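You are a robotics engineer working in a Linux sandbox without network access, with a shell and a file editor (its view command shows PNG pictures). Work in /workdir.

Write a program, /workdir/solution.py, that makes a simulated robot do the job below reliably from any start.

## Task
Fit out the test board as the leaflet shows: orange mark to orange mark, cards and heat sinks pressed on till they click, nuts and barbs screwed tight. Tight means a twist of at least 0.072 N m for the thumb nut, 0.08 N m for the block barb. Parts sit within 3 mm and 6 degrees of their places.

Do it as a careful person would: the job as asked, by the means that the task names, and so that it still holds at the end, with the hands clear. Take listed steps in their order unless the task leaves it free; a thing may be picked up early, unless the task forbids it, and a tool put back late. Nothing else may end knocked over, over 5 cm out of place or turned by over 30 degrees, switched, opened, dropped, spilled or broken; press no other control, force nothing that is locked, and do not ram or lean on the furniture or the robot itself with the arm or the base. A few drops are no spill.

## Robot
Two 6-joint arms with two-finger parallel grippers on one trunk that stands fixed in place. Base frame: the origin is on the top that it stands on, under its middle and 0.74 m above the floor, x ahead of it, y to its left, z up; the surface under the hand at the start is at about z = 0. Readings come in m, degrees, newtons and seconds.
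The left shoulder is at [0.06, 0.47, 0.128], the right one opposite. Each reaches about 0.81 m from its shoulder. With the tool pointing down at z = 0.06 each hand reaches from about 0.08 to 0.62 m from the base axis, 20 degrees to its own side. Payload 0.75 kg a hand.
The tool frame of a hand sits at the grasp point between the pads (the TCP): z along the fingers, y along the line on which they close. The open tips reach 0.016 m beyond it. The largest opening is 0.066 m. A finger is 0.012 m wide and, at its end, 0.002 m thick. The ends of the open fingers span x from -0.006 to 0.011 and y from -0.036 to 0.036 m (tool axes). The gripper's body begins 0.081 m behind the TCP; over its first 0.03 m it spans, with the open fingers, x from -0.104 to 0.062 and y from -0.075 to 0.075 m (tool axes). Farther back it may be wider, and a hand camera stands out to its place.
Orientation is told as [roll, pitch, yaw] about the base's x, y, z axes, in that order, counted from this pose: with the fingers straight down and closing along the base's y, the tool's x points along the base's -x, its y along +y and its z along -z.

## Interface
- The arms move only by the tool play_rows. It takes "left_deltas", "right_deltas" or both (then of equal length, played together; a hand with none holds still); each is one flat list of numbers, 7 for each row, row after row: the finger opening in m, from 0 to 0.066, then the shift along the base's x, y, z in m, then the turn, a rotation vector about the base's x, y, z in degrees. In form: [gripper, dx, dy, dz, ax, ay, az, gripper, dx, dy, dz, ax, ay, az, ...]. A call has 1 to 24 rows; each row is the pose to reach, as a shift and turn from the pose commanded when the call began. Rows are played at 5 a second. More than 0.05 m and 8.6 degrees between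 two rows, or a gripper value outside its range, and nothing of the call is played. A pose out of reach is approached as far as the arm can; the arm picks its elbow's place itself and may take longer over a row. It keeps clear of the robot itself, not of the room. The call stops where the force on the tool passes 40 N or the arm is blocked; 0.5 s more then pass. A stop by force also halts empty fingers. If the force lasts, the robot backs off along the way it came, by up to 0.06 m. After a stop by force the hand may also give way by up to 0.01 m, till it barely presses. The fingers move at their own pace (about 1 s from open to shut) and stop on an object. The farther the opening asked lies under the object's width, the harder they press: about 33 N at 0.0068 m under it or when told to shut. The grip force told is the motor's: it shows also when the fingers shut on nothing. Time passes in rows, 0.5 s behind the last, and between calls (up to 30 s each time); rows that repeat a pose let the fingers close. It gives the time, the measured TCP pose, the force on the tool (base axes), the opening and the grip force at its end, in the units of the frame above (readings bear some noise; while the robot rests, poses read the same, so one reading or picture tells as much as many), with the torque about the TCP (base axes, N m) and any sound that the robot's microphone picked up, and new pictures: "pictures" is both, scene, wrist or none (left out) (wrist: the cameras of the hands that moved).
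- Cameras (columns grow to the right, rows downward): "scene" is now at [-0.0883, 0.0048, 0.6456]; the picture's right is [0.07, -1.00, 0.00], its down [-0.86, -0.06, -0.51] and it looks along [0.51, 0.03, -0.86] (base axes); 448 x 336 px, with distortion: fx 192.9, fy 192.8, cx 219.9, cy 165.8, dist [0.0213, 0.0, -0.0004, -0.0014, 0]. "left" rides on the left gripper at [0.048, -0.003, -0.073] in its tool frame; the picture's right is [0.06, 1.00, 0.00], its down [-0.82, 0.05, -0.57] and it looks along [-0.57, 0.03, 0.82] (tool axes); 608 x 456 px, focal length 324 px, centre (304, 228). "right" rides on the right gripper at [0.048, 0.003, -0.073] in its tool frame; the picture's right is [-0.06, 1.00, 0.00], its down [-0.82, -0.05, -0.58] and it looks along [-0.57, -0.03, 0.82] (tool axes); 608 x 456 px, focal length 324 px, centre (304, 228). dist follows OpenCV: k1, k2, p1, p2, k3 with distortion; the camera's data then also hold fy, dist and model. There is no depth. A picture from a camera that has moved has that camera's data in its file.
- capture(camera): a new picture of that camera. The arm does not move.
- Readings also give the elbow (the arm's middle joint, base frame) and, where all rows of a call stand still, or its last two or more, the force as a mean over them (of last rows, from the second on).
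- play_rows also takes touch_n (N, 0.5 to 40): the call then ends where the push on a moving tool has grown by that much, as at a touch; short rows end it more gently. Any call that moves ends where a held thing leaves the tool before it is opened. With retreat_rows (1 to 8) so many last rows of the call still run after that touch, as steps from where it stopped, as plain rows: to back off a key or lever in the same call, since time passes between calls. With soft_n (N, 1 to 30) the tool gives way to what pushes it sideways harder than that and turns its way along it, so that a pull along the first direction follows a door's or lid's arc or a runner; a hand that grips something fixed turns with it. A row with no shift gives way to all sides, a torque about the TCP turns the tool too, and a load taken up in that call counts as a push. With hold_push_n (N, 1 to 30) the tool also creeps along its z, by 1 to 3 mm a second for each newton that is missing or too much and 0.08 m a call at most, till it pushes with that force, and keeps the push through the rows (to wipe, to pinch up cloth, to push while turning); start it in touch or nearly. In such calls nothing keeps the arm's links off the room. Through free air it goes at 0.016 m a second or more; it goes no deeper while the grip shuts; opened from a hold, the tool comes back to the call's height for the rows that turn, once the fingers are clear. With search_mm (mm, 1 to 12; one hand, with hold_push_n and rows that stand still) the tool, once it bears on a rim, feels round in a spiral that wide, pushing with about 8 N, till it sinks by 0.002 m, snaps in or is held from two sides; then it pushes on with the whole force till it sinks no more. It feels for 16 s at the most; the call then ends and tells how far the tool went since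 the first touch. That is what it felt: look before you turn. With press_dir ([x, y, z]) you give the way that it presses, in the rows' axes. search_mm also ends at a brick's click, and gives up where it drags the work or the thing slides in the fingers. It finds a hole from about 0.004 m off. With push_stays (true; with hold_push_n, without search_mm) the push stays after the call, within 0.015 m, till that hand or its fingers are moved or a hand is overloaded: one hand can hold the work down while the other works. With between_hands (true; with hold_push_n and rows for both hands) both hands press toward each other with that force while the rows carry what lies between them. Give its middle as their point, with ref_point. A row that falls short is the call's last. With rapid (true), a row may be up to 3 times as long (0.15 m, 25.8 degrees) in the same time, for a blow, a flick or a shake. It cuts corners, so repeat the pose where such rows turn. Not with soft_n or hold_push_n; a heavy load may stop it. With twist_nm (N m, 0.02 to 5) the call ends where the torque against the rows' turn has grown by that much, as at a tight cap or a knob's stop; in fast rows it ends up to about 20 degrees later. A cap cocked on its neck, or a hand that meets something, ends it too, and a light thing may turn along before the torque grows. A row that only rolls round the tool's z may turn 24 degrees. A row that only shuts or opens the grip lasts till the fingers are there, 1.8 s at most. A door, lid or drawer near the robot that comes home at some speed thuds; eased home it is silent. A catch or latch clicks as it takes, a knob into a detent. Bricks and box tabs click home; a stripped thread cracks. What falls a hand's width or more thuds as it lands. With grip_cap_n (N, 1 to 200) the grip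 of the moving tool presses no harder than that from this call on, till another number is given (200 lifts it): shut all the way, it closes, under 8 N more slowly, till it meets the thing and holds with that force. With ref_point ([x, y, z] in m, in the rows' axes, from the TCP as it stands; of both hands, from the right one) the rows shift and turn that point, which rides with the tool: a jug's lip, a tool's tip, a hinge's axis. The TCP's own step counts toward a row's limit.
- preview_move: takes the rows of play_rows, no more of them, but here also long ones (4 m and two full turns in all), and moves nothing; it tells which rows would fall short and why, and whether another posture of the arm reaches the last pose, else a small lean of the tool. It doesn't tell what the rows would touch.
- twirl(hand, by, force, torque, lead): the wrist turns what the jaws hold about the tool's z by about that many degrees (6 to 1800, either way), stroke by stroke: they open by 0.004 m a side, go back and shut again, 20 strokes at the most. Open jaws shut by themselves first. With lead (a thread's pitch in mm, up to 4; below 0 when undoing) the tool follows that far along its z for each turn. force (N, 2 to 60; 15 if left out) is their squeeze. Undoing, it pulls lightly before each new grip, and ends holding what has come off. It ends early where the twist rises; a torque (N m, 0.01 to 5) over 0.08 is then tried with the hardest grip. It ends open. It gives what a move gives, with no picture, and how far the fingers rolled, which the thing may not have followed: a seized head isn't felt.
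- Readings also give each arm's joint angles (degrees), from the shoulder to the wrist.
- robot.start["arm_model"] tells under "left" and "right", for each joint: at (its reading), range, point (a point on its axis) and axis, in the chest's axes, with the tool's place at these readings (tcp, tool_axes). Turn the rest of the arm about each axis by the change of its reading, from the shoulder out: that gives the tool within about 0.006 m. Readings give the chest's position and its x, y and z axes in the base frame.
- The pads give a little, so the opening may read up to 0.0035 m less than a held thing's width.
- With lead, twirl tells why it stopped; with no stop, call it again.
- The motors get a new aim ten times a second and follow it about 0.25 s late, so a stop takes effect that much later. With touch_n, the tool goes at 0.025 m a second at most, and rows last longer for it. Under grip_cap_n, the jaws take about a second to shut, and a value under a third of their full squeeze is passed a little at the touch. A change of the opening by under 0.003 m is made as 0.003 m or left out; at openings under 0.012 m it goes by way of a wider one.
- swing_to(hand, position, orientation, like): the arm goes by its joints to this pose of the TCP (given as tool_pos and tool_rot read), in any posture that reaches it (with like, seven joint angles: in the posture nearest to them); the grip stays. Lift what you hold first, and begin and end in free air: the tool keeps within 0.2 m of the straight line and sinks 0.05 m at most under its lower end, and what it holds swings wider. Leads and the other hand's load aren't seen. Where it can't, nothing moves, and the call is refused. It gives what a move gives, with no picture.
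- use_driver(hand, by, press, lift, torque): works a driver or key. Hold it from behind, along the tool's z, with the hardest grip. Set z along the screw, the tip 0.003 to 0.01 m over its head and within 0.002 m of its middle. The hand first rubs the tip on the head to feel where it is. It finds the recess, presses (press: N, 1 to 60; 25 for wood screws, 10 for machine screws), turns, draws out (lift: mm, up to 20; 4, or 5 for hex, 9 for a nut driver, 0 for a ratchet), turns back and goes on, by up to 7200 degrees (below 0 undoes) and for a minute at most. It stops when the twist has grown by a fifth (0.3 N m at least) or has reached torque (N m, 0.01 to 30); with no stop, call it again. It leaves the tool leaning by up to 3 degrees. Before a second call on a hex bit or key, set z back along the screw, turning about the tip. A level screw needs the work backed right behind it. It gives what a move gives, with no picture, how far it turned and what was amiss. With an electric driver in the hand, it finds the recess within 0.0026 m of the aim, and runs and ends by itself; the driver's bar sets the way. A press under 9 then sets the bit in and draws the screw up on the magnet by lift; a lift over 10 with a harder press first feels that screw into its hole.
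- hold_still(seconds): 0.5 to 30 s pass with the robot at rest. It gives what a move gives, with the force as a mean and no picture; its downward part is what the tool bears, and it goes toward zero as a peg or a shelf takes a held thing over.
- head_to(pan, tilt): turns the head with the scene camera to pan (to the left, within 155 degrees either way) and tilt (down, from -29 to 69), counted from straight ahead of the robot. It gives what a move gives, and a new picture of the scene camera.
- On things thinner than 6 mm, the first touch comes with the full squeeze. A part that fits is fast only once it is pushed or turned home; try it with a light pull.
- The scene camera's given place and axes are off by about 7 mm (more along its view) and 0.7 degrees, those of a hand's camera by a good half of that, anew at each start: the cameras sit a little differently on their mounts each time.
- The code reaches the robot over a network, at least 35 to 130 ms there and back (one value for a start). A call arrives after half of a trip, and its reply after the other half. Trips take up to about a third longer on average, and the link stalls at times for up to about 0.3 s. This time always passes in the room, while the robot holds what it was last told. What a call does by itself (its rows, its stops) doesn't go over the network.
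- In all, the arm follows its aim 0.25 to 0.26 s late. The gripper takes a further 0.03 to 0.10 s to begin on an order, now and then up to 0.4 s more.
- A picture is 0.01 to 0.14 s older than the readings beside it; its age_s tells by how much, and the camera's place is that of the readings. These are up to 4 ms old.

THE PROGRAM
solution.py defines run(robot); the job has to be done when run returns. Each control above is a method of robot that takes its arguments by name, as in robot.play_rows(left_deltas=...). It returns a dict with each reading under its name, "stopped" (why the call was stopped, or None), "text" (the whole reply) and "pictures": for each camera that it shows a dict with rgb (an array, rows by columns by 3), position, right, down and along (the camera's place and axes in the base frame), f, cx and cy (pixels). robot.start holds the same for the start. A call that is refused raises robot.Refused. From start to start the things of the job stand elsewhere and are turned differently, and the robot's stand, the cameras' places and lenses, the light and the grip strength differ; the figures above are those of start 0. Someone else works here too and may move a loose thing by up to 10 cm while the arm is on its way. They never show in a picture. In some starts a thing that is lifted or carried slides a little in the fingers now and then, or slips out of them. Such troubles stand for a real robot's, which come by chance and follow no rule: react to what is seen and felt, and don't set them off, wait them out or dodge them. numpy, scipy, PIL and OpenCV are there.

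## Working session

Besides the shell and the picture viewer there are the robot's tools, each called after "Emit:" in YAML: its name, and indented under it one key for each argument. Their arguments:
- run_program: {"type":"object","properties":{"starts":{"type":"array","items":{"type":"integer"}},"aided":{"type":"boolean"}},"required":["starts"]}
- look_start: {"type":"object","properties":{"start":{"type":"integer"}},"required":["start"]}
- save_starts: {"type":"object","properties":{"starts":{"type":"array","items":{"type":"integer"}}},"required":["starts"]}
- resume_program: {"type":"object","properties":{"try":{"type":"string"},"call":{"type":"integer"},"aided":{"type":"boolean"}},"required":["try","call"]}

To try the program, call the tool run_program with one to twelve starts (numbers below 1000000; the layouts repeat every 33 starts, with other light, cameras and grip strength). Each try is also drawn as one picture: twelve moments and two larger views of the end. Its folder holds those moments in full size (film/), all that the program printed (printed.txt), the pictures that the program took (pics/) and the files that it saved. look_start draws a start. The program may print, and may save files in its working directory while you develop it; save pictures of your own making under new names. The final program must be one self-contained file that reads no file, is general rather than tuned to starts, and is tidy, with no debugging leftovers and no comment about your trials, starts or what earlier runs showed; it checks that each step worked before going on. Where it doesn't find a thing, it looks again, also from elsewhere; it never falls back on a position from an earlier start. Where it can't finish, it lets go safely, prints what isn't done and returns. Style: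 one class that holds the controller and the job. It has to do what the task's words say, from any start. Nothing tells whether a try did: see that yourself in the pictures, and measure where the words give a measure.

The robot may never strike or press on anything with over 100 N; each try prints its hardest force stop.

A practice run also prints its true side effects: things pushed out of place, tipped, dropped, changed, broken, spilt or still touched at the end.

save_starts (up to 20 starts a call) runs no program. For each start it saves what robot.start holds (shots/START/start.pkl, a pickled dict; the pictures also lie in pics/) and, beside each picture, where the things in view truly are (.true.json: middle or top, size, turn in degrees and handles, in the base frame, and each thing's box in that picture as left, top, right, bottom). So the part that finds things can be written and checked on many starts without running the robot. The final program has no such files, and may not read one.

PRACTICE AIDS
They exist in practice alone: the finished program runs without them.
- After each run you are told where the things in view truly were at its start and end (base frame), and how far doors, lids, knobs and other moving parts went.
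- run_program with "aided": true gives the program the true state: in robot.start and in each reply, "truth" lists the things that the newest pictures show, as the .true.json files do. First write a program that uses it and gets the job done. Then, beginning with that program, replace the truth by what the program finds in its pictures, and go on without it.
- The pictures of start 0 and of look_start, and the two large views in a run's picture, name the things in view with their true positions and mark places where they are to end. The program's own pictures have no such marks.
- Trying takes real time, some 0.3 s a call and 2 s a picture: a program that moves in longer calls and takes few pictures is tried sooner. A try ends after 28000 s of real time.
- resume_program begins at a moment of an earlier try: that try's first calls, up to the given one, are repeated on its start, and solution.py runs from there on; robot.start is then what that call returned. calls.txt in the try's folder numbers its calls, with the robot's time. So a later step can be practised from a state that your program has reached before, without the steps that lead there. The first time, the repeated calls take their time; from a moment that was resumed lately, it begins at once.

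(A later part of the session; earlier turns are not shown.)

```bash
cd /workdir; wc src/*; cat src/10_geometry.py src/15_solids.py src/20_pads.py src/22_room.py src/24_parts.py
```

```text
   242   1280   9300 src/10_geometry.py
   110    714   5459 src/15_solids.py
    33    560   3164 src/20_pads.py
   144   1147   8279 src/22_room.py
   172   1488  10365 src/24_parts.py
   112    836   5841 src/30_camera.py
    95    644   4994 src/35_fit.py
   235   1741  13722 src/40_search.py
   430   2701  23796 src/60_robot.py
   188   1274  11312 src/70_find.py
    98    664   5942 src/75_plan.py
   204   1332  12176 src/80_handle.py
   300   1801  16041 src/85_fit.py
  2363  16182 130391 total
"""Fits out the test board with two arms.

Lengths are in mm and angles in radians unless a name says otherwise. The world frame has the
board's axes (x away from the robot, y to its left, z up) and its origin on the table top, under
the middle of the processor socket. A frame is a 4 x 4 matrix.
"""
import contextlib
import itertools
from types import SimpleNamespace as Record

import cv2
import numpy as np
from scipy.spatial import ConvexHull, cKDTree
from scipy.spatial.transform import Rotation

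cv2.setNumThreads(1)

# ------------------------------------------------------------------------------------ geometry

X, Y, Z = np.eye(3)
DEG = np.pi / 180


def unit(v):
    v = np.asarray(v, float)
    return v / np.maximum(np.linalg.norm(v, axis=-1, keepdims=True), 1e-12)


def length(v):
    return np.linalg.norm(v, axis=-1)


def frame(p=(0, 0, 0), axes=np.eye(3)):
    """The frame(s) with origin p and the given axes as columns."""
    p, axes = np.asarray(p, float), np.asarray(axes, float)
    T = np.zeros(np.broadcast_shapes(p.shape[:-1], axes.shape[:-2]) + (4, 4))
    T[..., :3, :3], T[..., :3, 3], T[..., 3, 3] = axes, p, 1
    return T


def turn(vector):
    """The frame(s) turned by a rotation vector."""
    v = np.asarray(vector, float)
    return frame(axes=Rotation.from_rotvec(v.reshape(-1, 3)).as_matrix().reshape(v.shape + (3,)))


def about(axis, angle):
    return turn(np.multiply.outer(angle, axis))


def turn_of(T):
    return Rotation.from_matrix(T[..., :3, :3]).as_rotvec()


def invert(T):
    axes = np.swapaxes(T[..., :3, :3], -1, -2)
    return frame(-(axes @ T[..., :3, 3:])[..., 0], axes)


def carry(T, points):
    """Points (n x 3) taken through one frame or many."""
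    return points @ np.swapaxes(T[..., :3, :3], -1, -2) + T[..., None, :3, 3]


def nudged(T, step):
    """T shifted by step[:3] and turned about its own origin by step[3:], in the outer axes."""
    return frame(T[..., :3, 3] + step[..., :3], turn(step[..., 3:])[..., :3, :3] @ T[..., :3, :3])


def gap(goal, T):
    """The step that nudges T onto goal."""
    return np.concatenate([goal[..., :3, 3] - T[..., :3, 3], turn_of(goal @ invert(T))], -1)


def raised(T, height):
    return frame(height * Z) @ T


def backed(T, distance):
    return T @ frame(-distance * Z)


def facing(z, y, p=(0, 0, 0)):
    """The frame(s) at p with the given z axis, and a y axis as near to y as can be."""
    z = unit(z)
    x = unit(np.cross(y, z))
    z = np.broadcast_to(z, x.shape)
    return frame(p, np.stack([x, np.cross(z, x), z], -1))


def grid(*axes):
    return np.stack(np.meshgrid(*axes, indexing='ij'), -1).reshape(-1, len(axes)).astype(float)


# ------------------------------------------------------------------------------------ the arms

UPPER_ARM, ELBOW_SET, FOREARM, HAND = np.hypot(59.55, 300), np.arctan2(59.55, 300), 300.0, 199.7
SHOULDERS = {'left': (59.9, 470, 128), 'right': (59.9, -470, 128)}
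MOUNTS = {'left': frame((47.7, -2.85, -72.1)) @ turn(np.radians((-28.07, -26.43, 83.64))),
          'right': frame((47.7, 2.85, -73.6)) @ turn(np.radians((-26.86, -28.51, 90.21)))}
DOWN = frame(axes=np.diag([-1.0, 1.0, -1.0]))
JOINT_AXES = np.array([Z, Y, Y, Z, Y, Z])
LINKS = np.array([0 * Z, 0 * Z, (59.55, 0, 300), FOREARM * Z, 0 * Z, HAND * Z])
JOINT_RANGE = {'left': np.radians([(-75, -95, 19, -110, 14, -168), (62, 68, 160, 110, 122, 168)]),
               'right': np.radians([(-62, -95, 19, -110, 14, -168), (75, 68, 160, 110, 122, 168)])}
SAG, FRICTION = np.radians([0, 1.43, 0.55, 0.45, 0.2, 0]), np.radians([0.15, 0.22, 0.17, 0.1, 0.14, 0.12])
JITTER = np.radians([0.1, 0.14, 0.2, 0.14, 0.18, 0.19])
STIFFNESS = np.array([200, 550, 550, 110, 250, 50]) * 1000.0  # N mm for a radian
# What is unknown about an arm: joint offsets, sag of four joints, shoulder frame, hand length, camera mount.
ARM_SPREAD = np.r_[[3 * DEG] * 6, [0.3 * DEG] * 4, 25, 25, 2, 0.3 * DEG, 0.3 * DEG, 0.1 * DEG,
                   1, [3] * 3, [0.7 * DEG] * 3]


def link_frames(q):
    """The frames behind the six joints, from the shoulder; the last is the tool's."""
    steps = turn(np.asarray(q)[..., None] * JOINT_AXES)
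    steps[..., :3, 3] = LINKS
    for j in range(1, 6):
        steps[..., j, :, :] = steps[..., j - 1, :, :] @ steps[..., j, :, :]
    return steps


def forward(q):
    return link_frames(q)[..., 5, :, :]


def shoulder_and_elbow(radius, height):
    cosine = (radius ** 2 + height ** 2 - UPPER_ARM ** 2 - FOREARM ** 2) / (2 * UPPER_ARM * FOREARM)
    bend = np.arccos(np.clip(cosine, -1, 1))
    lift = np.arctan2(FOREARM * np.sin(bend), UPPER_ARM + FOREARM * np.cos(bend))
    return np.arctan2(radius, height) - lift - ELBOW_SET, bend + ELBOW_SET


def inverse(T):
    """Joint angles for tool frames; out of reach, the elbow comes out stretched beyond its range."""
    x, y, z = np.moveaxis(T[..., :3, 3] - HAND * T[..., :3, 2], -1, 0)
    waist = np.arctan2(y, x)
    shoulder, elbow = shoulder_and_elbow(np.hypot(x, y), z)
    M = about(Y, -shoulder - elbow) @ about(Z, -waist) @ T
    return np.stack([waist, shoulder, elbow, np.arctan2(M[..., 1, 2], M[..., 0, 2]),
                     np.arccos(np.clip(M[..., 2, 2], -1, 1)), np.arctan2(M[..., 2, 1], -M[..., 2, 0])], -1)


def to_cylinder(q):
    """Coordinates in which a straight way keeps the hand's height and lean and the joints' ranges."""
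    upper, fore = q[1] + ELBOW_SET, q[1] + q[2]
    return np.array([q[0], UPPER_ARM * np.sin(upper) + FOREARM * np.sin(fore),
                     UPPER_ARM * np.cos(upper) + FOREARM * np.cos(fore), q[3], fore + q[4], q[5]])


def from_cylinder(c):
    shoulder, elbow = shoulder_and_elbow(c[..., 1], c[..., 2])
    return np.stack([c[..., 0], shoulder, elbow, c[..., 3], c[..., 4] - shoulder - elbow, c[..., 5]], -1)


def jacobian(q, point=None):
    """How a point that rides on the tool shifts and turns with each joint (6 x 6)."""
    links = link_frames(q)
    axes = np.einsum('jab,jb->ja', links[:, :3, :3], JOINT_AXES)
    point = links[5, :3, 3] if point is None else point
    return np.hstack([np.cross(axes, point - links[:, :3, 3]), axes]).T


def weight_moments(q):
    """The arm's weight on the shoulder, elbow, forearm roll and wrist pitch, each about 1 at most."""
    upper, fore = np.sin(q[..., 1] + ELBOW_SET), np.sin(q[..., 1] + q[..., 2])
    level = np.cos(q[..., 1] + q[..., 2])
    pitch = fore * np.cos(q[..., 3]) * np.cos(q[..., 4]) + level * np.sin(q[..., 4])
    return np.stack([0.6 * upper + 0.4 * fore, fore, -fore * np.sin(q[..., 3]) * np.sin(q[..., 4]), pitch], -1)


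def dead_band(q):
    """How far the joints' aims may lie from their readings without moving them: the middle and half the width."""
    sag = SAG * np.r_[0, weight_moments(q), 0]
    return -sag, FRICTION + 0.53 * np.abs(sag)


def joint_errors(arm, q):
    errors = np.zeros_like(q) + arm.errors[:6]
    errors[..., 1:5] += arm.errors[6:10] * weight_moments(q)
    return errors


def shoulder_frame(arm):
    return nudged(arm.shoulder, arm.errors[10:16])


def mount_frame(arm):
    return nudged(MOUNTS[arm.name], arm.errors[17:23])


def true_tool(arm, q):
    """Where the tool truly is in the world when the joints read q."""
    return true_links(arm, q)[2]


def true_links(arm, q):
    """The frames of the upper arm, the forearm and the tool."""
    links = shoulder_frame(arm) @ link_frames(q + joint_errors(arm, q))
    return links[..., 1, :, :], links[..., 2, :, :], backed(links[..., 5, :, :], -arm.errors[16])


def joints_for(arm, T):
    """What the joints read when the tool is truly at T."""
    q = inverse(invert(shoulder_frame(arm)) @ backed(T, arm.errors[16]))
    return q - joint_errors(arm, q - arm.errors[:6])


def within_range(arm, q, margin=0.0):
    low, high = JOINT_RANGE[arm.name]
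    return ((q > low + margin) & (q < high - margin)).all(-1)


def camera_model(arm, q):
    """The hand camera's true frame, and its derivative by the arm's unknown errors (6 x 23)."""
    base, true_q = shoulder_frame(arm), q + joint_errors(arm, q)
    tool = true_tool(arm, q)
    camera = tool @ mount_frame(arm)
    joints = np.kron(np.eye(2), base[:3, :3]) @ jacobian(true_q, (invert(base) @ camera)[:3, 3])
    stand = np.eye(6)
    stand[:3, 3:] = np.cross(np.eye(3), camera[:3, 3] - base[:3, 3]).T
    return camera, np.hstack([joints, joints[:, 1:5] * weight_moments(q), stand,
                              np.r_[tool[:3, 2], 0, 0, 0][:, None], np.kron(np.eye(2), tool[:3, :3])])


def refit_arm(arm):
    """Fits the arm's errors to all its sightings of the board and of its own fingers."""
    for _ in range(3):
        normal, right = np.diag(ARM_SPREAD ** -2.0), -arm.errors / ARM_SPREAD ** 2
        for q, seen, weight in arm.sightings:
            if q is None:
                miss, slope = gap(seen, mount_frame(arm)), np.eye(23)[17:]
            else:
                camera, slope = camera_model(arm, q)
                miss = gap(seen, camera)
            trust = 1 / np.sqrt(1 + miss @ weight @ miss / 20)
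            normal += trust * slope.T @ weight @ slope
            right += trust * slope.T @ weight @ miss
        step = np.linalg.solve(normal, right)
        arm.errors, arm.doubt = arm.errors + step, np.linalg.inv(normal)
        if np.abs(step / ARM_SPREAD).max() < 0.01:
            break


# ------------------------------------------------------------------------------------ solids

COLOURS = (None, 'grey', 'dark', 'blue', 'green', 'gold', 'orange', 'red')


def solid(corners, colour=None, seen=True):
    """A convex solid. The cameras look for its edges only if it is seen."""
    return Record(corners=np.asarray(corners, float), colour=colour, seen=seen, normal=None)


def span(size):
    return (-size / 2, size / 2) if np.isscalar(size) else size


def box(x, y, z, colour=None, seen=True):
    """Each side is a range, or a length about zero."""
    return solid(grid(span(x), span(y), span(z)), colour, seen)


def circle(diameter, z, at=(0, 0)):
    angles = np.linspace(0, 2 * np.pi, 12 if diameter < 8 else 16 if diameter < 15 else 24, endpoint=False)
    radius = diameter / (1 + np.cos(angles[1] / 2))
    return np.c_[at[0] + radius * np.cos(angles), at[1] + radius * np.sin(angles), np.full(len(angles), z)]


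def drum(diameter, z, at=(0, 0), colour=None, seen=True):
    return solid(np.vstack([circle(diameter, z[0], at), circle(diameter, z[1], at)]), colour, seen)


def mark(corners, normal, colour=None):
    """A flat outline on a surface: a print, or the mouth of a hole."""
    return Record(corners=np.asarray(corners, float), colour=colour, seen=True, normal=np.asarray(normal, float))


def patch(x, y, z, normal=Z, colour=None):
    (x0, x1), (y0, y1) = span(x), span(y)
    return mark([(x0, y0, z), (x1, y0, z), (x1, y1, z), (x0, y1, z)], normal, colour)


def ring(diameter, hole, z, at=(0, 0), colour=None):
    return [drum(diameter, z, at, colour), mark(circle(hole, z[1], at), Z), mark(circle(hole, z[0], at), -Z)]


def rounded_box(x, y, z, radius, colour=None):
    middles = grid(span(x - 2 * radius), span(y - 2 * radius))
    return solid(np.vstack([circle(2 * radius, height, at) for at in middles for height in z]), colour)


def placed(T, pieces):
    return [Record(corners=carry(T, piece.corners), colour=piece.colour, seen=piece.seen,
                   normal=None if piece.normal is None else T[:3, :3] @ piece.normal) for piece in pieces]


def hull_of(piece):
    """The planes, the edges (two ends, two normals) and the triangles (corners, normal) of a piece."""
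    corners = piece.corners
    if piece.normal is not None:
        sides = [(a, b, piece.normal, piece.normal) for a, b in zip(corners, np.roll(corners, 1, 0))]
        return np.zeros((0, 4)), sides, [(a, b, corners.mean(0), normal) for a, b, normal, _ in sides]
    hull = ConvexHull(corners)
    normals, edges = hull.equations[:, :3], []
    for i, (triangle, neighbours) in enumerate(zip(hull.simplices, hull.neighbors)):
        edges += [(*corners[np.delete(triangle, k)], normals[i], normals[j])
                  for k, j in enumerate(neighbours) if j > i and normals[i] @ normals[j] < 0.9999]
    faces = [(*corners[triangle], normal) for triangle, normal in zip(hull.simplices, normals)]
    return np.unique(hull.equations.round(5), axis=0), edges, faces


def build(pieces, step=2.0):
    """A model: its solids' planes, points along its edges, and points on its faces with their colours."""
    planes, edges, skin, random = [], [], [], np.random.default_rng(0)
    for piece in pieces:
        own, sides, faces = hull_of(piece)
        planes += [own] if len(own) else []
        for a, b, left, right in sides if piece.seen else ():
            count = max(1, round(length(b - a) / step))
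            rounded = piece.normal is None and left @ right > 0.8
            edges += [np.r_[a + (b - a) * (k + 0.5) / count, unit(b - a), left, right, rounded, length(b - a) / count]
                      for k in range(count)]
        for a, b, c, normal in faces:
            share = random.dirichlet((1, 1, 1), int(length(np.cross(b - a, c - a)) / 2 / step ** 2 + random.random()))
            skin += [np.r_[point, normal, COLOURS.index(piece.colour)] for point in share @ [a, b, c]]
    model = Record(pieces=pieces, planes=np.vstack(planes), firsts=np.cumsum([0] + [len(own) for own in planes])[:-1],
                   corners=np.vstack([piece.corners for piece in pieces if piece.normal is None]))
    edges, skin = np.reshape(edges, (-1, 14)), np.reshape(skin, (-1, 7))
    left, right = 0.2 * edges[:, 6:9], 0.2 * edges[:, 9:12]
    sharp = length(left - right)[:, None] > 0.2
    model.edges = edges[np.all([distance_to(model, edges[:, :3] + beside) > 0 for beside in (
        left + right, left + right - 2 * sharp * right, left + right - 2 * sharp * left)], 0)]
    model.skin = skin[distance_to(model, skin[:, :3] + 0.2 * skin[:, 3:6]) > 0]
    return model


def distance_to(model, points):
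    """About how far the points lie outside the model; below zero, inside."""
    heights = points @ model.planes[:, :3].T + model.planes[:, 3]
    return np.maximum.reduceat(heights, model.firsts, axis=-1).min(-1)


def hidden_by(model, eye, points):
    """Which points the model hides from the eye (all in the model's frame)."""
    at_eye = model.planes[:, :3] @ eye + model.planes[:, 3] + 0.1
    at_point = points @ model.planes[:, :3].T + model.planes[:, 3] + 0.1
    crossing = at_eye / np.where(np.abs(at_eye - at_point) < 1e-9, -1e-9, at_eye - at_point)
< truncated lines 364-459 >
...[box(1, 1, (-300, -299), seen=False), *[mark(line * flip, toward) for line in lines]], 2)


def outline_points(model, spacing):
    """Points all over a model, about that far apart."""
    dense = build([solid(piece.corners) for piece in model.pieces if piece.normal is None], spacing / 2)
    points = np.vstack([dense.edges[:, :3], dense.skin[:, :3]])
    return np.vstack([model.corners, points[np.unique(np.floor(points / spacing), axis=0, return_index=True)[1]]])


FINGERS, FINGER_LINES = ({side: finger(side)[k] for side in (-1, 1)} for k in (0, 1))
PALM = build([box(44, 152, (-99, -73)), box((-104, 25), 50, (-137, -96)), box((20, 66), 44, (-112, -66)),
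              box(64, 64, (-225, -130))], 200)
UPPER = build([box(44, 56, (110, 270)), box((-25, 85), 96, (255, 325))], 200)
FORE = build([box(50, 96, (-25, 90)), box(56, 64, (90, 325))], 200)
FINGER_POINTS = np.vstack([points[(points[:, 2] <= high) & (points[:, 2] > low)] for points, high, low in (
    (outline_points(FINGERS[1], 3.5), TIP, 6), (outline_points(FINGERS[1], 8), 6, -25),
    (outline_points(FINGERS[1], 16), -25, -80))])
PALM_POINTS, UPPER_POINTS, FORE_POINTS = outline_points(PALM, 26), outline_points(UPPER, 70), outline_points(FORE, 70)
HAND_MARKS = np.array([(0, 0, TIP), (0, 75, -75), (0, -75, -75)])


def hand_points(opening):
    """Points on the hand, and for each the least margin (a place in MARGINS) that it keeps."""
    one = FINGER_POINTS + opening / 2 * Y
    points = np.vstack([one, one * (1, -1, 1), PALM_POINTS])
    return points, (points[:, 2] < 6).astype(int) + (points[:, 2] < -40)


def off_own_body(arm, q):
    """Whether the robot, going by its readings, lets the hand be that near to the arm's foot and to the mast."""
    tools, clear = frame(SHOULDERS[arm.name]) @ forward(q), np.ones(len(q), bool)
    for axis, below, above in ((SHOULDERS[arm.name][:2], 121, 80), ((0, 0), 62, 40)):
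        near = length(tools[:, :2, 3] - axis) < below + 190
        points = carry(np.float32(tools[near]), np.float32(hand_points(66)[0][::3]))
        clear[near] &= (length(points[..., :2] - axis) > np.where(points[..., 2] < 115, below, above)).all(1)
    return clear


def hand_bodies(tool, opening):
    return [(FINGERS[side], tool @ frame(side * opening / 2 * Y)) for side in (-1, 1)] + [(PALM, tool)]


def touching(points, margin, bodies):
    """Which points come nearer to one of the bodies (a model and its frame) than the margin."""
    hit, margin = np.zeros(points.shape[:-1], bool), np.broadcast_to(margin, points.shape[:-1])
    for model, T in bodies:
        corners = carry(T, model.corners)
        near = ((points > corners.min(0) - MARGINS[-1]) & (points < corners.max(0) + MARGINS[-1])).all(-1)
        if near.any():
            hit[near] |= distance_to(model, carry(invert(T), points[near])) < margin[near]
    return hit


def heap(heights, model, T):
    """Raises a height map (1 mm cells, heights in 0.1 mm) to the top of a model."""
    normals = model.planes[:, :3] @ T[:3, :3].T
    planes = np.float32(np.c_[normals, model.planes[:, 3] - normals @ T[:3, 3] - 0.2])
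    solids = [piece for piece in model.pieces if piece.normal is None]
    for piece, own in zip(solids, np.split(planes, model.firsts[1:])):
        corners = carry(T, piece.corners)[:, :2] - MAP_CORNER
        low, high = np.clip([corners.min(0), corners.max(0) + 2], 0, MAP_SHAPE).astype(int)
        x, y = (np.arange(low[k], high[k], dtype=np.float32) + MAP_CORNER[k] for k in (0, 1))
        top, bottom = np.full((2, len(x), len(y)), [[[3000]], [[-1000]]], np.float32)
        for a, b, c, d in own:
            level = -(a * x[:, None] + b * y + d) / (c if abs(c) > 1e-5 else 1e-5)
            top, bottom = (np.minimum(top, level), bottom) if c > -1e-5 else (top, np.maximum(bottom, level))
        window = heights[low[0]:high[0], low[1]:high[1]]
        window[:] = np.maximum(window, np.where(top >= bottom, 10 * top - 2, 0))


def cell_of(points):
    i = np.clip(points[..., 0] + np.float32(0.5 - MAP_CORNER[0]), 0, MAP_SHAPE[0] - 1).astype(np.int32)
    j = np.clip(points[..., 1] + np.float32(0.5 - MAP_CORNER[1]), 0, MAP_SHAPE[1] - 1).astype(np.int32)
    return i * MAP_SHAPE[1] + j


def height_at(heights, points):
    return heights.take(cell_of(points)) / 10


def with_margins(heights):
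    """The height map grown by each of the margins."""
    sizes = [2 * round(0.85 * margin) + 1 for margin in MARGINS]
    return np.stack([cv2.dilate(heights, np.ones((size, size), np.uint8)) + np.int16(10 * margin)
                     for size, margin in zip(sizes, MARGINS)])


# ------------------------------------------------------------------------------------ the parts

UPRIGHT, UPSIDE_DOWN = np.eye(4), about(Y, np.pi)
ON_SIDE, ON_OTHER_SIDE = about(Y, np.pi / 2), about(Y, -np.pi / 2)
LEANS = (30, 38, 45, 52, 60, 90)


def jaws(spot, across, width, depth, leans=(0,), inward=-Z, fits=0, cost=0.0, off=PAD_MIDDLE):
    """Grasps that close across a spot of a part, with the tips reaching that deep beyond it.

    The hand comes from inward, leaning about the closing line by each of the leans (degrees), to either side
    and with its camera on either side. A grasp that leans by no more than fits serves for fitting the part."""
    return [Record(tool=facing(about(unit(across), lean * DEG)[:3, :3] @ inward, flip * np.asarray(across), spot)
                   @ frame((-off, 0, depth - TIP)), width=width, fits=abs(lean) <= fits, cost=cost + abs(lean) / 90)
            for lean in {sign * lean for lean in leans for sign in (1, -1)} for flip in (1, -1)]


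def spun(grasps):
    """The grasps at each twelfth of a half turn about a round part's axis."""
    return [Record(**{**vars(grasp), 'tool': about(Z, k * np.pi / 12) @ grasp.tool})
            for grasp in grasps for k in range(12)]


def kind(name, pieces, grasps, seats, rests, way, entry, lodged=0.0, folds=2, leans=(), homes=(), squeeze=200,
         rounds=4, **traits):
    """A kind of part, described as it sits on the board with its foot at the origin; its frame lies at its middle.

    entry, lodged: how high over its seat it is at the first touch, and when it waits to be pressed or screwed home.
    folds: how often it looks alike in a turn about z (0: round). homes: its places in a rack.
    rounds: how many stretches of a spiral it may be led along to find its way in."""
    corners = np.vstack([piece.corners for piece in pieces])
    middle = frame((corners.min(0) + corners.max(0)) / 2)
    model = build(placed(invert(middle), pieces), float(np.clip(length(np.ptp(corners, axis=0)) / 40, 1, 3)))
    grasps = [grasp for grasp in grasps if not touching(
        carry(invert(middle) @ grasp.tool, hand_points(grasp.width + 2)[0]), -0.3, [(model, UPRIGHT)]).any()]
    columns = {key: np.array([getattr(grasp, key) for grasp in grasps]) for key in ('tool', 'width', 'fits', 'cost')}
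    bulk = frame(model.skin[:, :3].mean(0))
    return Record(name=name, model=model, seats=frame(np.array(seats, float)) @ middle, rests=np.array(rests), way=way,
                  entry=entry, lodged=lodged, folds=folds, leans=leans, squeeze=squeeze, rounds=rounds, foot=-middle[:3, 3],
                  half=model.corners.max(0), radius=length(model.corners).max(), outline=outline_points(model, 9),
                  twins=bulk @ turn(np.pi * np.eye(3)) @ invert(bulk),
                  homes=(frame(np.reshape(homes, (-1, 1, 3))) @ about(Z, [0, np.pi])).reshape(-1, 4, 4),
                  grasps=invert(middle) @ columns.pop('tool'), **columns, **traits)


def heat_sink(name, width, long, height, fins, colour, seat):
    ears = [piece for y in (-1, 1) for piece in ring(11, 4.6, (0, 2.7), (0, y * (long / 2 + 5)), colour)]
    pieces = [box(width, long, (0, 2.8), colour), *ears, *[
        box((x - 0.75, x + 0.75), long, (2, height), colour) for x in np.linspace(-1, 1, fins) * (width - 1.5) / 2]]
    grasps = jaws((0, 0, height / 2), X, width, height / 2 - 3, (0, 15, 30), fits=30)
    grasps += jaws((0, 0, height / 2), X, width, 4, (45, 135, 180), fits=-1, cost=1)
    if long < 60:
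        grasps += jaws((0, 0, height / 2 + 2), Y, long, 3.5, (0, *LEANS), fits=-1, cost=0.5)
    grasps += [grasp for x in (-1, 1) for grasp in jaws((0, 0, height / 2), Z, height, 4, (0, 30), x * X, -1, 2)]
    return kind(name, pieces, grasps, [seat], [UPRIGHT, ON_SIDE, UPSIDE_DOWN], 'press', 7, 1.7)


def processor():
    pieces = [box(45, 37.5, (0, 1.1), 'green'), box(38.5, 32.2, (0.5, 4.1), 'grey'),
              mark([(-18.5, 15.4, 4.1), (-5.8, 15.4, 4.1), (-18.5, 2.7, 4.1)], Z, 'orange')]
    grasps = jaws((0, 0, 4.1), Y, 32.2, 2.1) + jaws((0, 0, 4.1), X, 38.5, 2.1, cost=0.1)
    return kind('processor', pieces, grasps, [(0, 0, 17.8)], [UPRIGHT, UPSIDE_DOWN], 'lay', 2, folds=1, squeeze=20,
                rounds=2, leans=turn(14 * DEG * np.array([X, -X, Y, -Y])))


def water_block():
    pieces = [rounded_box(52.2, 70.4, (5, 20), 3, 'grey'), box(52, 70, (0, 5.1), 'orange'),
              patch(42, 8, 20.9, colour='blue')]
    for y in (-22, 22):
        pieces += ring(20.7, 11.4, (19, 27.6), (0, y))[:2]
    for x, y in STUDS:
        pieces += ring(14, 5.1, (4.9, 7.5), (x, y), 'grey')
        pieces += placed(about(Z, np.arctan2(y, x)), [box((20, 54), 9.2, (4.9, 7.5), 'grey')])
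    grasps = jaws((0, 0, 13), X, 52.2, 7, (0, 15, 30), fits=30) + jaws((0, 0, 10), X, 52.2, 4, (180,), cost=1)
    return kind('water block', pieces, grasps, [(0, 0, 21.9)], [UPRIGHT, UPSIDE_DOWN], 'lay', 26.8)


def round_grasps(width, height, level, depth, fits):
    """Along the axis, centred for twirling; aslant or crosswise for standing the part up; by its ends for carrying it."""
    by_ends = [grasp for x in (-1, 1) for grasp in jaws((0, 0, height / 2), Z, height, 3.5, (0, 25), x * X, -1, 2)]
    return by_ends + spun(jaws((0, 0, level), Y, width, depth, (0,), off=0)
                          + jaws((0, 0, level), Y, width, 3.5, (20, *LEANS, 135, 180), fits=fits, cost=0.5))


def spring():
    pieces = [*ring(12, 5, (16.8, 18), colour='grey')[:2], *ring(12, 5, (0, 1.2), colour='grey')[::2],
              drum(10.3, (0.5, 17.5), colour='grey')]
    return kind('mounting spring', pieces, round_grasps(12, 18, 9, 5, 20), [(x, y, 29.4) for x, y in STUDS],
                [UPRIGHT, ON_SIDE], 'lay', 24.2, folds=0)


def thumb_nut():
    pieces = [*ring(17.6, 4.8, (5, 16), colour='grey')[:2], *ring(11.6, 4.8, (0, 5.1), colour='grey')[::2]]
    return kind('thumb nut', pieces, round_grasps(17.6, 16, 10.5, 7.5, 0), [(x, y, 46.7) for x, y in STUDS],
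                [UPRIGHT, ON_SIDE, UPSIDE_DOWN], 'screw', 7, 4.1, folds=0, pitch=0.7, torque=0.072)


def barb():
    pieces = [drum(12.4, (0, 5.5), colour='gold'), drum(19.6, (4.7, 15.9), colour='gold'),
              drum(11.5, (15, 20.8), colour='gold'), mark(circle(9.1, 29), Z), mark(circle(9.5, 0), -Z),
              *[solid(np.vstack([circle(13.3, low), circle(10.9, high)]), 'gold') for low, high in ((19.8, 24.2), (24, 29))]]
    return kind('block barb', pieces, round_grasps(19.6, 29, 10.2, 3.5, 0), [(0, y, 45.6) for y in (22, -22)],
                [UPRIGHT, ON_SIDE], 'screw', 3.9, 3.9, folds=0, rounds=0, pitch=1.3, torque=0.08)


def memory_stick():
    pieces = [box((-46, 63), 6.6, (7, 36), 'grey'), box((-63, -46.1), 6.8, (7, 36), 'orange'),
              box(133.4, 1.3, (0, 31), 'dark'), *[patch((x - 0.8, x + 0.8), 6.6, 36) for x in np.linspace(-36, 53, 10)]]
    grasps = [grasp for x in (0, -20, 20) for grasp in jaws((x, 0, 28), Y, 6.8, 7, (0, 15, 30), fits=30, cost=abs(x) / 15)]
    grasps += [grasp for x in (-52, 52) for grasp in jaws((x, 0, 27), Y, 6.8, 6, (0, 25, 50, 90), fits=-1, cost=0.5)]
    grasps += [grasp for x in (-40, 0, 40) for y in (-1, 1) for grasp in jaws((x, 0, 18), Z, 36, 2, (0,), y * Y, -1, 1)]
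    return kind('memory stick', pieces, grasps, [(0, y, 16.8) for y in MEMORY_ROWS],
                [about(X, np.pi / 2), about(X, -np.pi / 2)], 'press', 13, 4.2, folds=1,
                homes=[(-8, y, 22) for y in RACK_ROWS])


def graphics_card():
    face = frame((0, 0, 39.3), np.array([Y, -Z, -X]).T)
    fans = [mark(circle(size, 15.7, (y, 0)), Z, colour) for y in (-34, 34) for size, colour in ((42, 'dark'), (14, None))]
    pieces = [box(1.6, 150, (13.9, 64), 'dark'), box(1.6, 85, (7.9, 14.4), 'dark'), box(1.6, 85, (0, 8), 'gold'),
              *placed(face, [rounded_box(141.6, 49.2, (0.7, 15.7), 2, 'red'), *fans])]
    grasps = [grasp for y in (0, -20, 20)
              for grasp in jaws((-7.45, y, 54), X, 16.5, 9, (0, 15, 30), fits=30, cost=abs(y) / 15)]
    grasps += [grasp for y in (-55, 55) for grasp in jaws((-7.45, y, 50), X, 16.5, 9, (0, 45, 90), fits=-1, cost=1)]
    grasps += [grasp for y in (-1, 1) for x in (-1, 1) for aslant in (-0.15, 0, 0.3, 0.6)
               for grasp in jaws((-7.45, 56 * y, 39), Z, 50, 5, (0,), unit((x, -aslant * y, 0)), -1, 1 + abs(aslant))]
    return kind('graphics card', pieces, grasps, [(134, 10, 16)], [ON_OTHER_SIDE, ON_SIDE], 'press', 13.7, 3, folds=1,
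                homes=[(125, 260, 36)], leans=about(Y, np.radians([-60, -30, 0, 30, 60, -120, 120])))


# In the leaflet's order.
KINDS = [processor(), heat_sink('long heat sink', 22, 70, 13, 6, 'grey', (92, 45, 16.5)),
         heat_sink('square heat sink', 32, 32, 15, 9, 'gold', (92, -48, 16.5)),
         heat_sink('narrow heat sink', 14, 48, 20, 4, 'blue', (-68, 0, 16.5)),
         water_block(), spring(), thumb_nut(), barb(), memory_stick(), graphics_card()]
SPRING = KINDS[5]
SMALL_KINDS = [kind for kind in KINDS if not kind.folds]
LARGE_KINDS = [KINDS[k] for k in (9, 4, 8, 3, 2, 1, 0)]


def rivals_of(kind):
    """The kinds that may be taken for this one from afar."""
    return [kind] if kind.folds else SMALL_KINDS


def at_home(kind, poses):
    """At which of the poses the part stands in a groove of its rack."""
    return (length(poses[:, None, :3, 3] - kind.homes[:, :3, 3]) < 6).any(1) & (poses[:, 2, 2] > 0.985)


def proud_of(kind, pose, seat):
    """How far a part stands over its seat: a round one at its middle, any other at its highest corner."""
    rises = (carry(pose, kind.model.corners) - carry(seat, kind.model.corners))[:, 2]
    return rises.max() if kind.folds else rises.mean()


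def spins_of(kind):
    """The turns about its z axis that leave a part as it was."""
    count = kind.folds or 24
    return about(Z, np.arange(count) * 2 * np.pi / count)


def levelled(kind, pose):
    """The pose, with a round part's y axis level; and that set straight on its nearest rest."""
    if not kind.folds:
        pose = facing(pose[:3, 2], np.cross(Z, pose[:3, 2]) + 0.3 * Y * (abs(pose[2, 2]) > 0.98), pose[:3, 3])
        pose = pose @ about(Z, np.pi * (pose[2, 0] > 0.5))
    ups = np.vstack([kind.rests[:, 2, :3], -kind.rests[:, 2, :3], Z]) @ pose[:3, :3].T
    up = ups[np.argmax(ups[:, 2])]
    return pose, nudged(pose, np.r_[0, 0, 0, unit(np.cross(up, Z)) * np.arccos(min(up[2], 1))])
```

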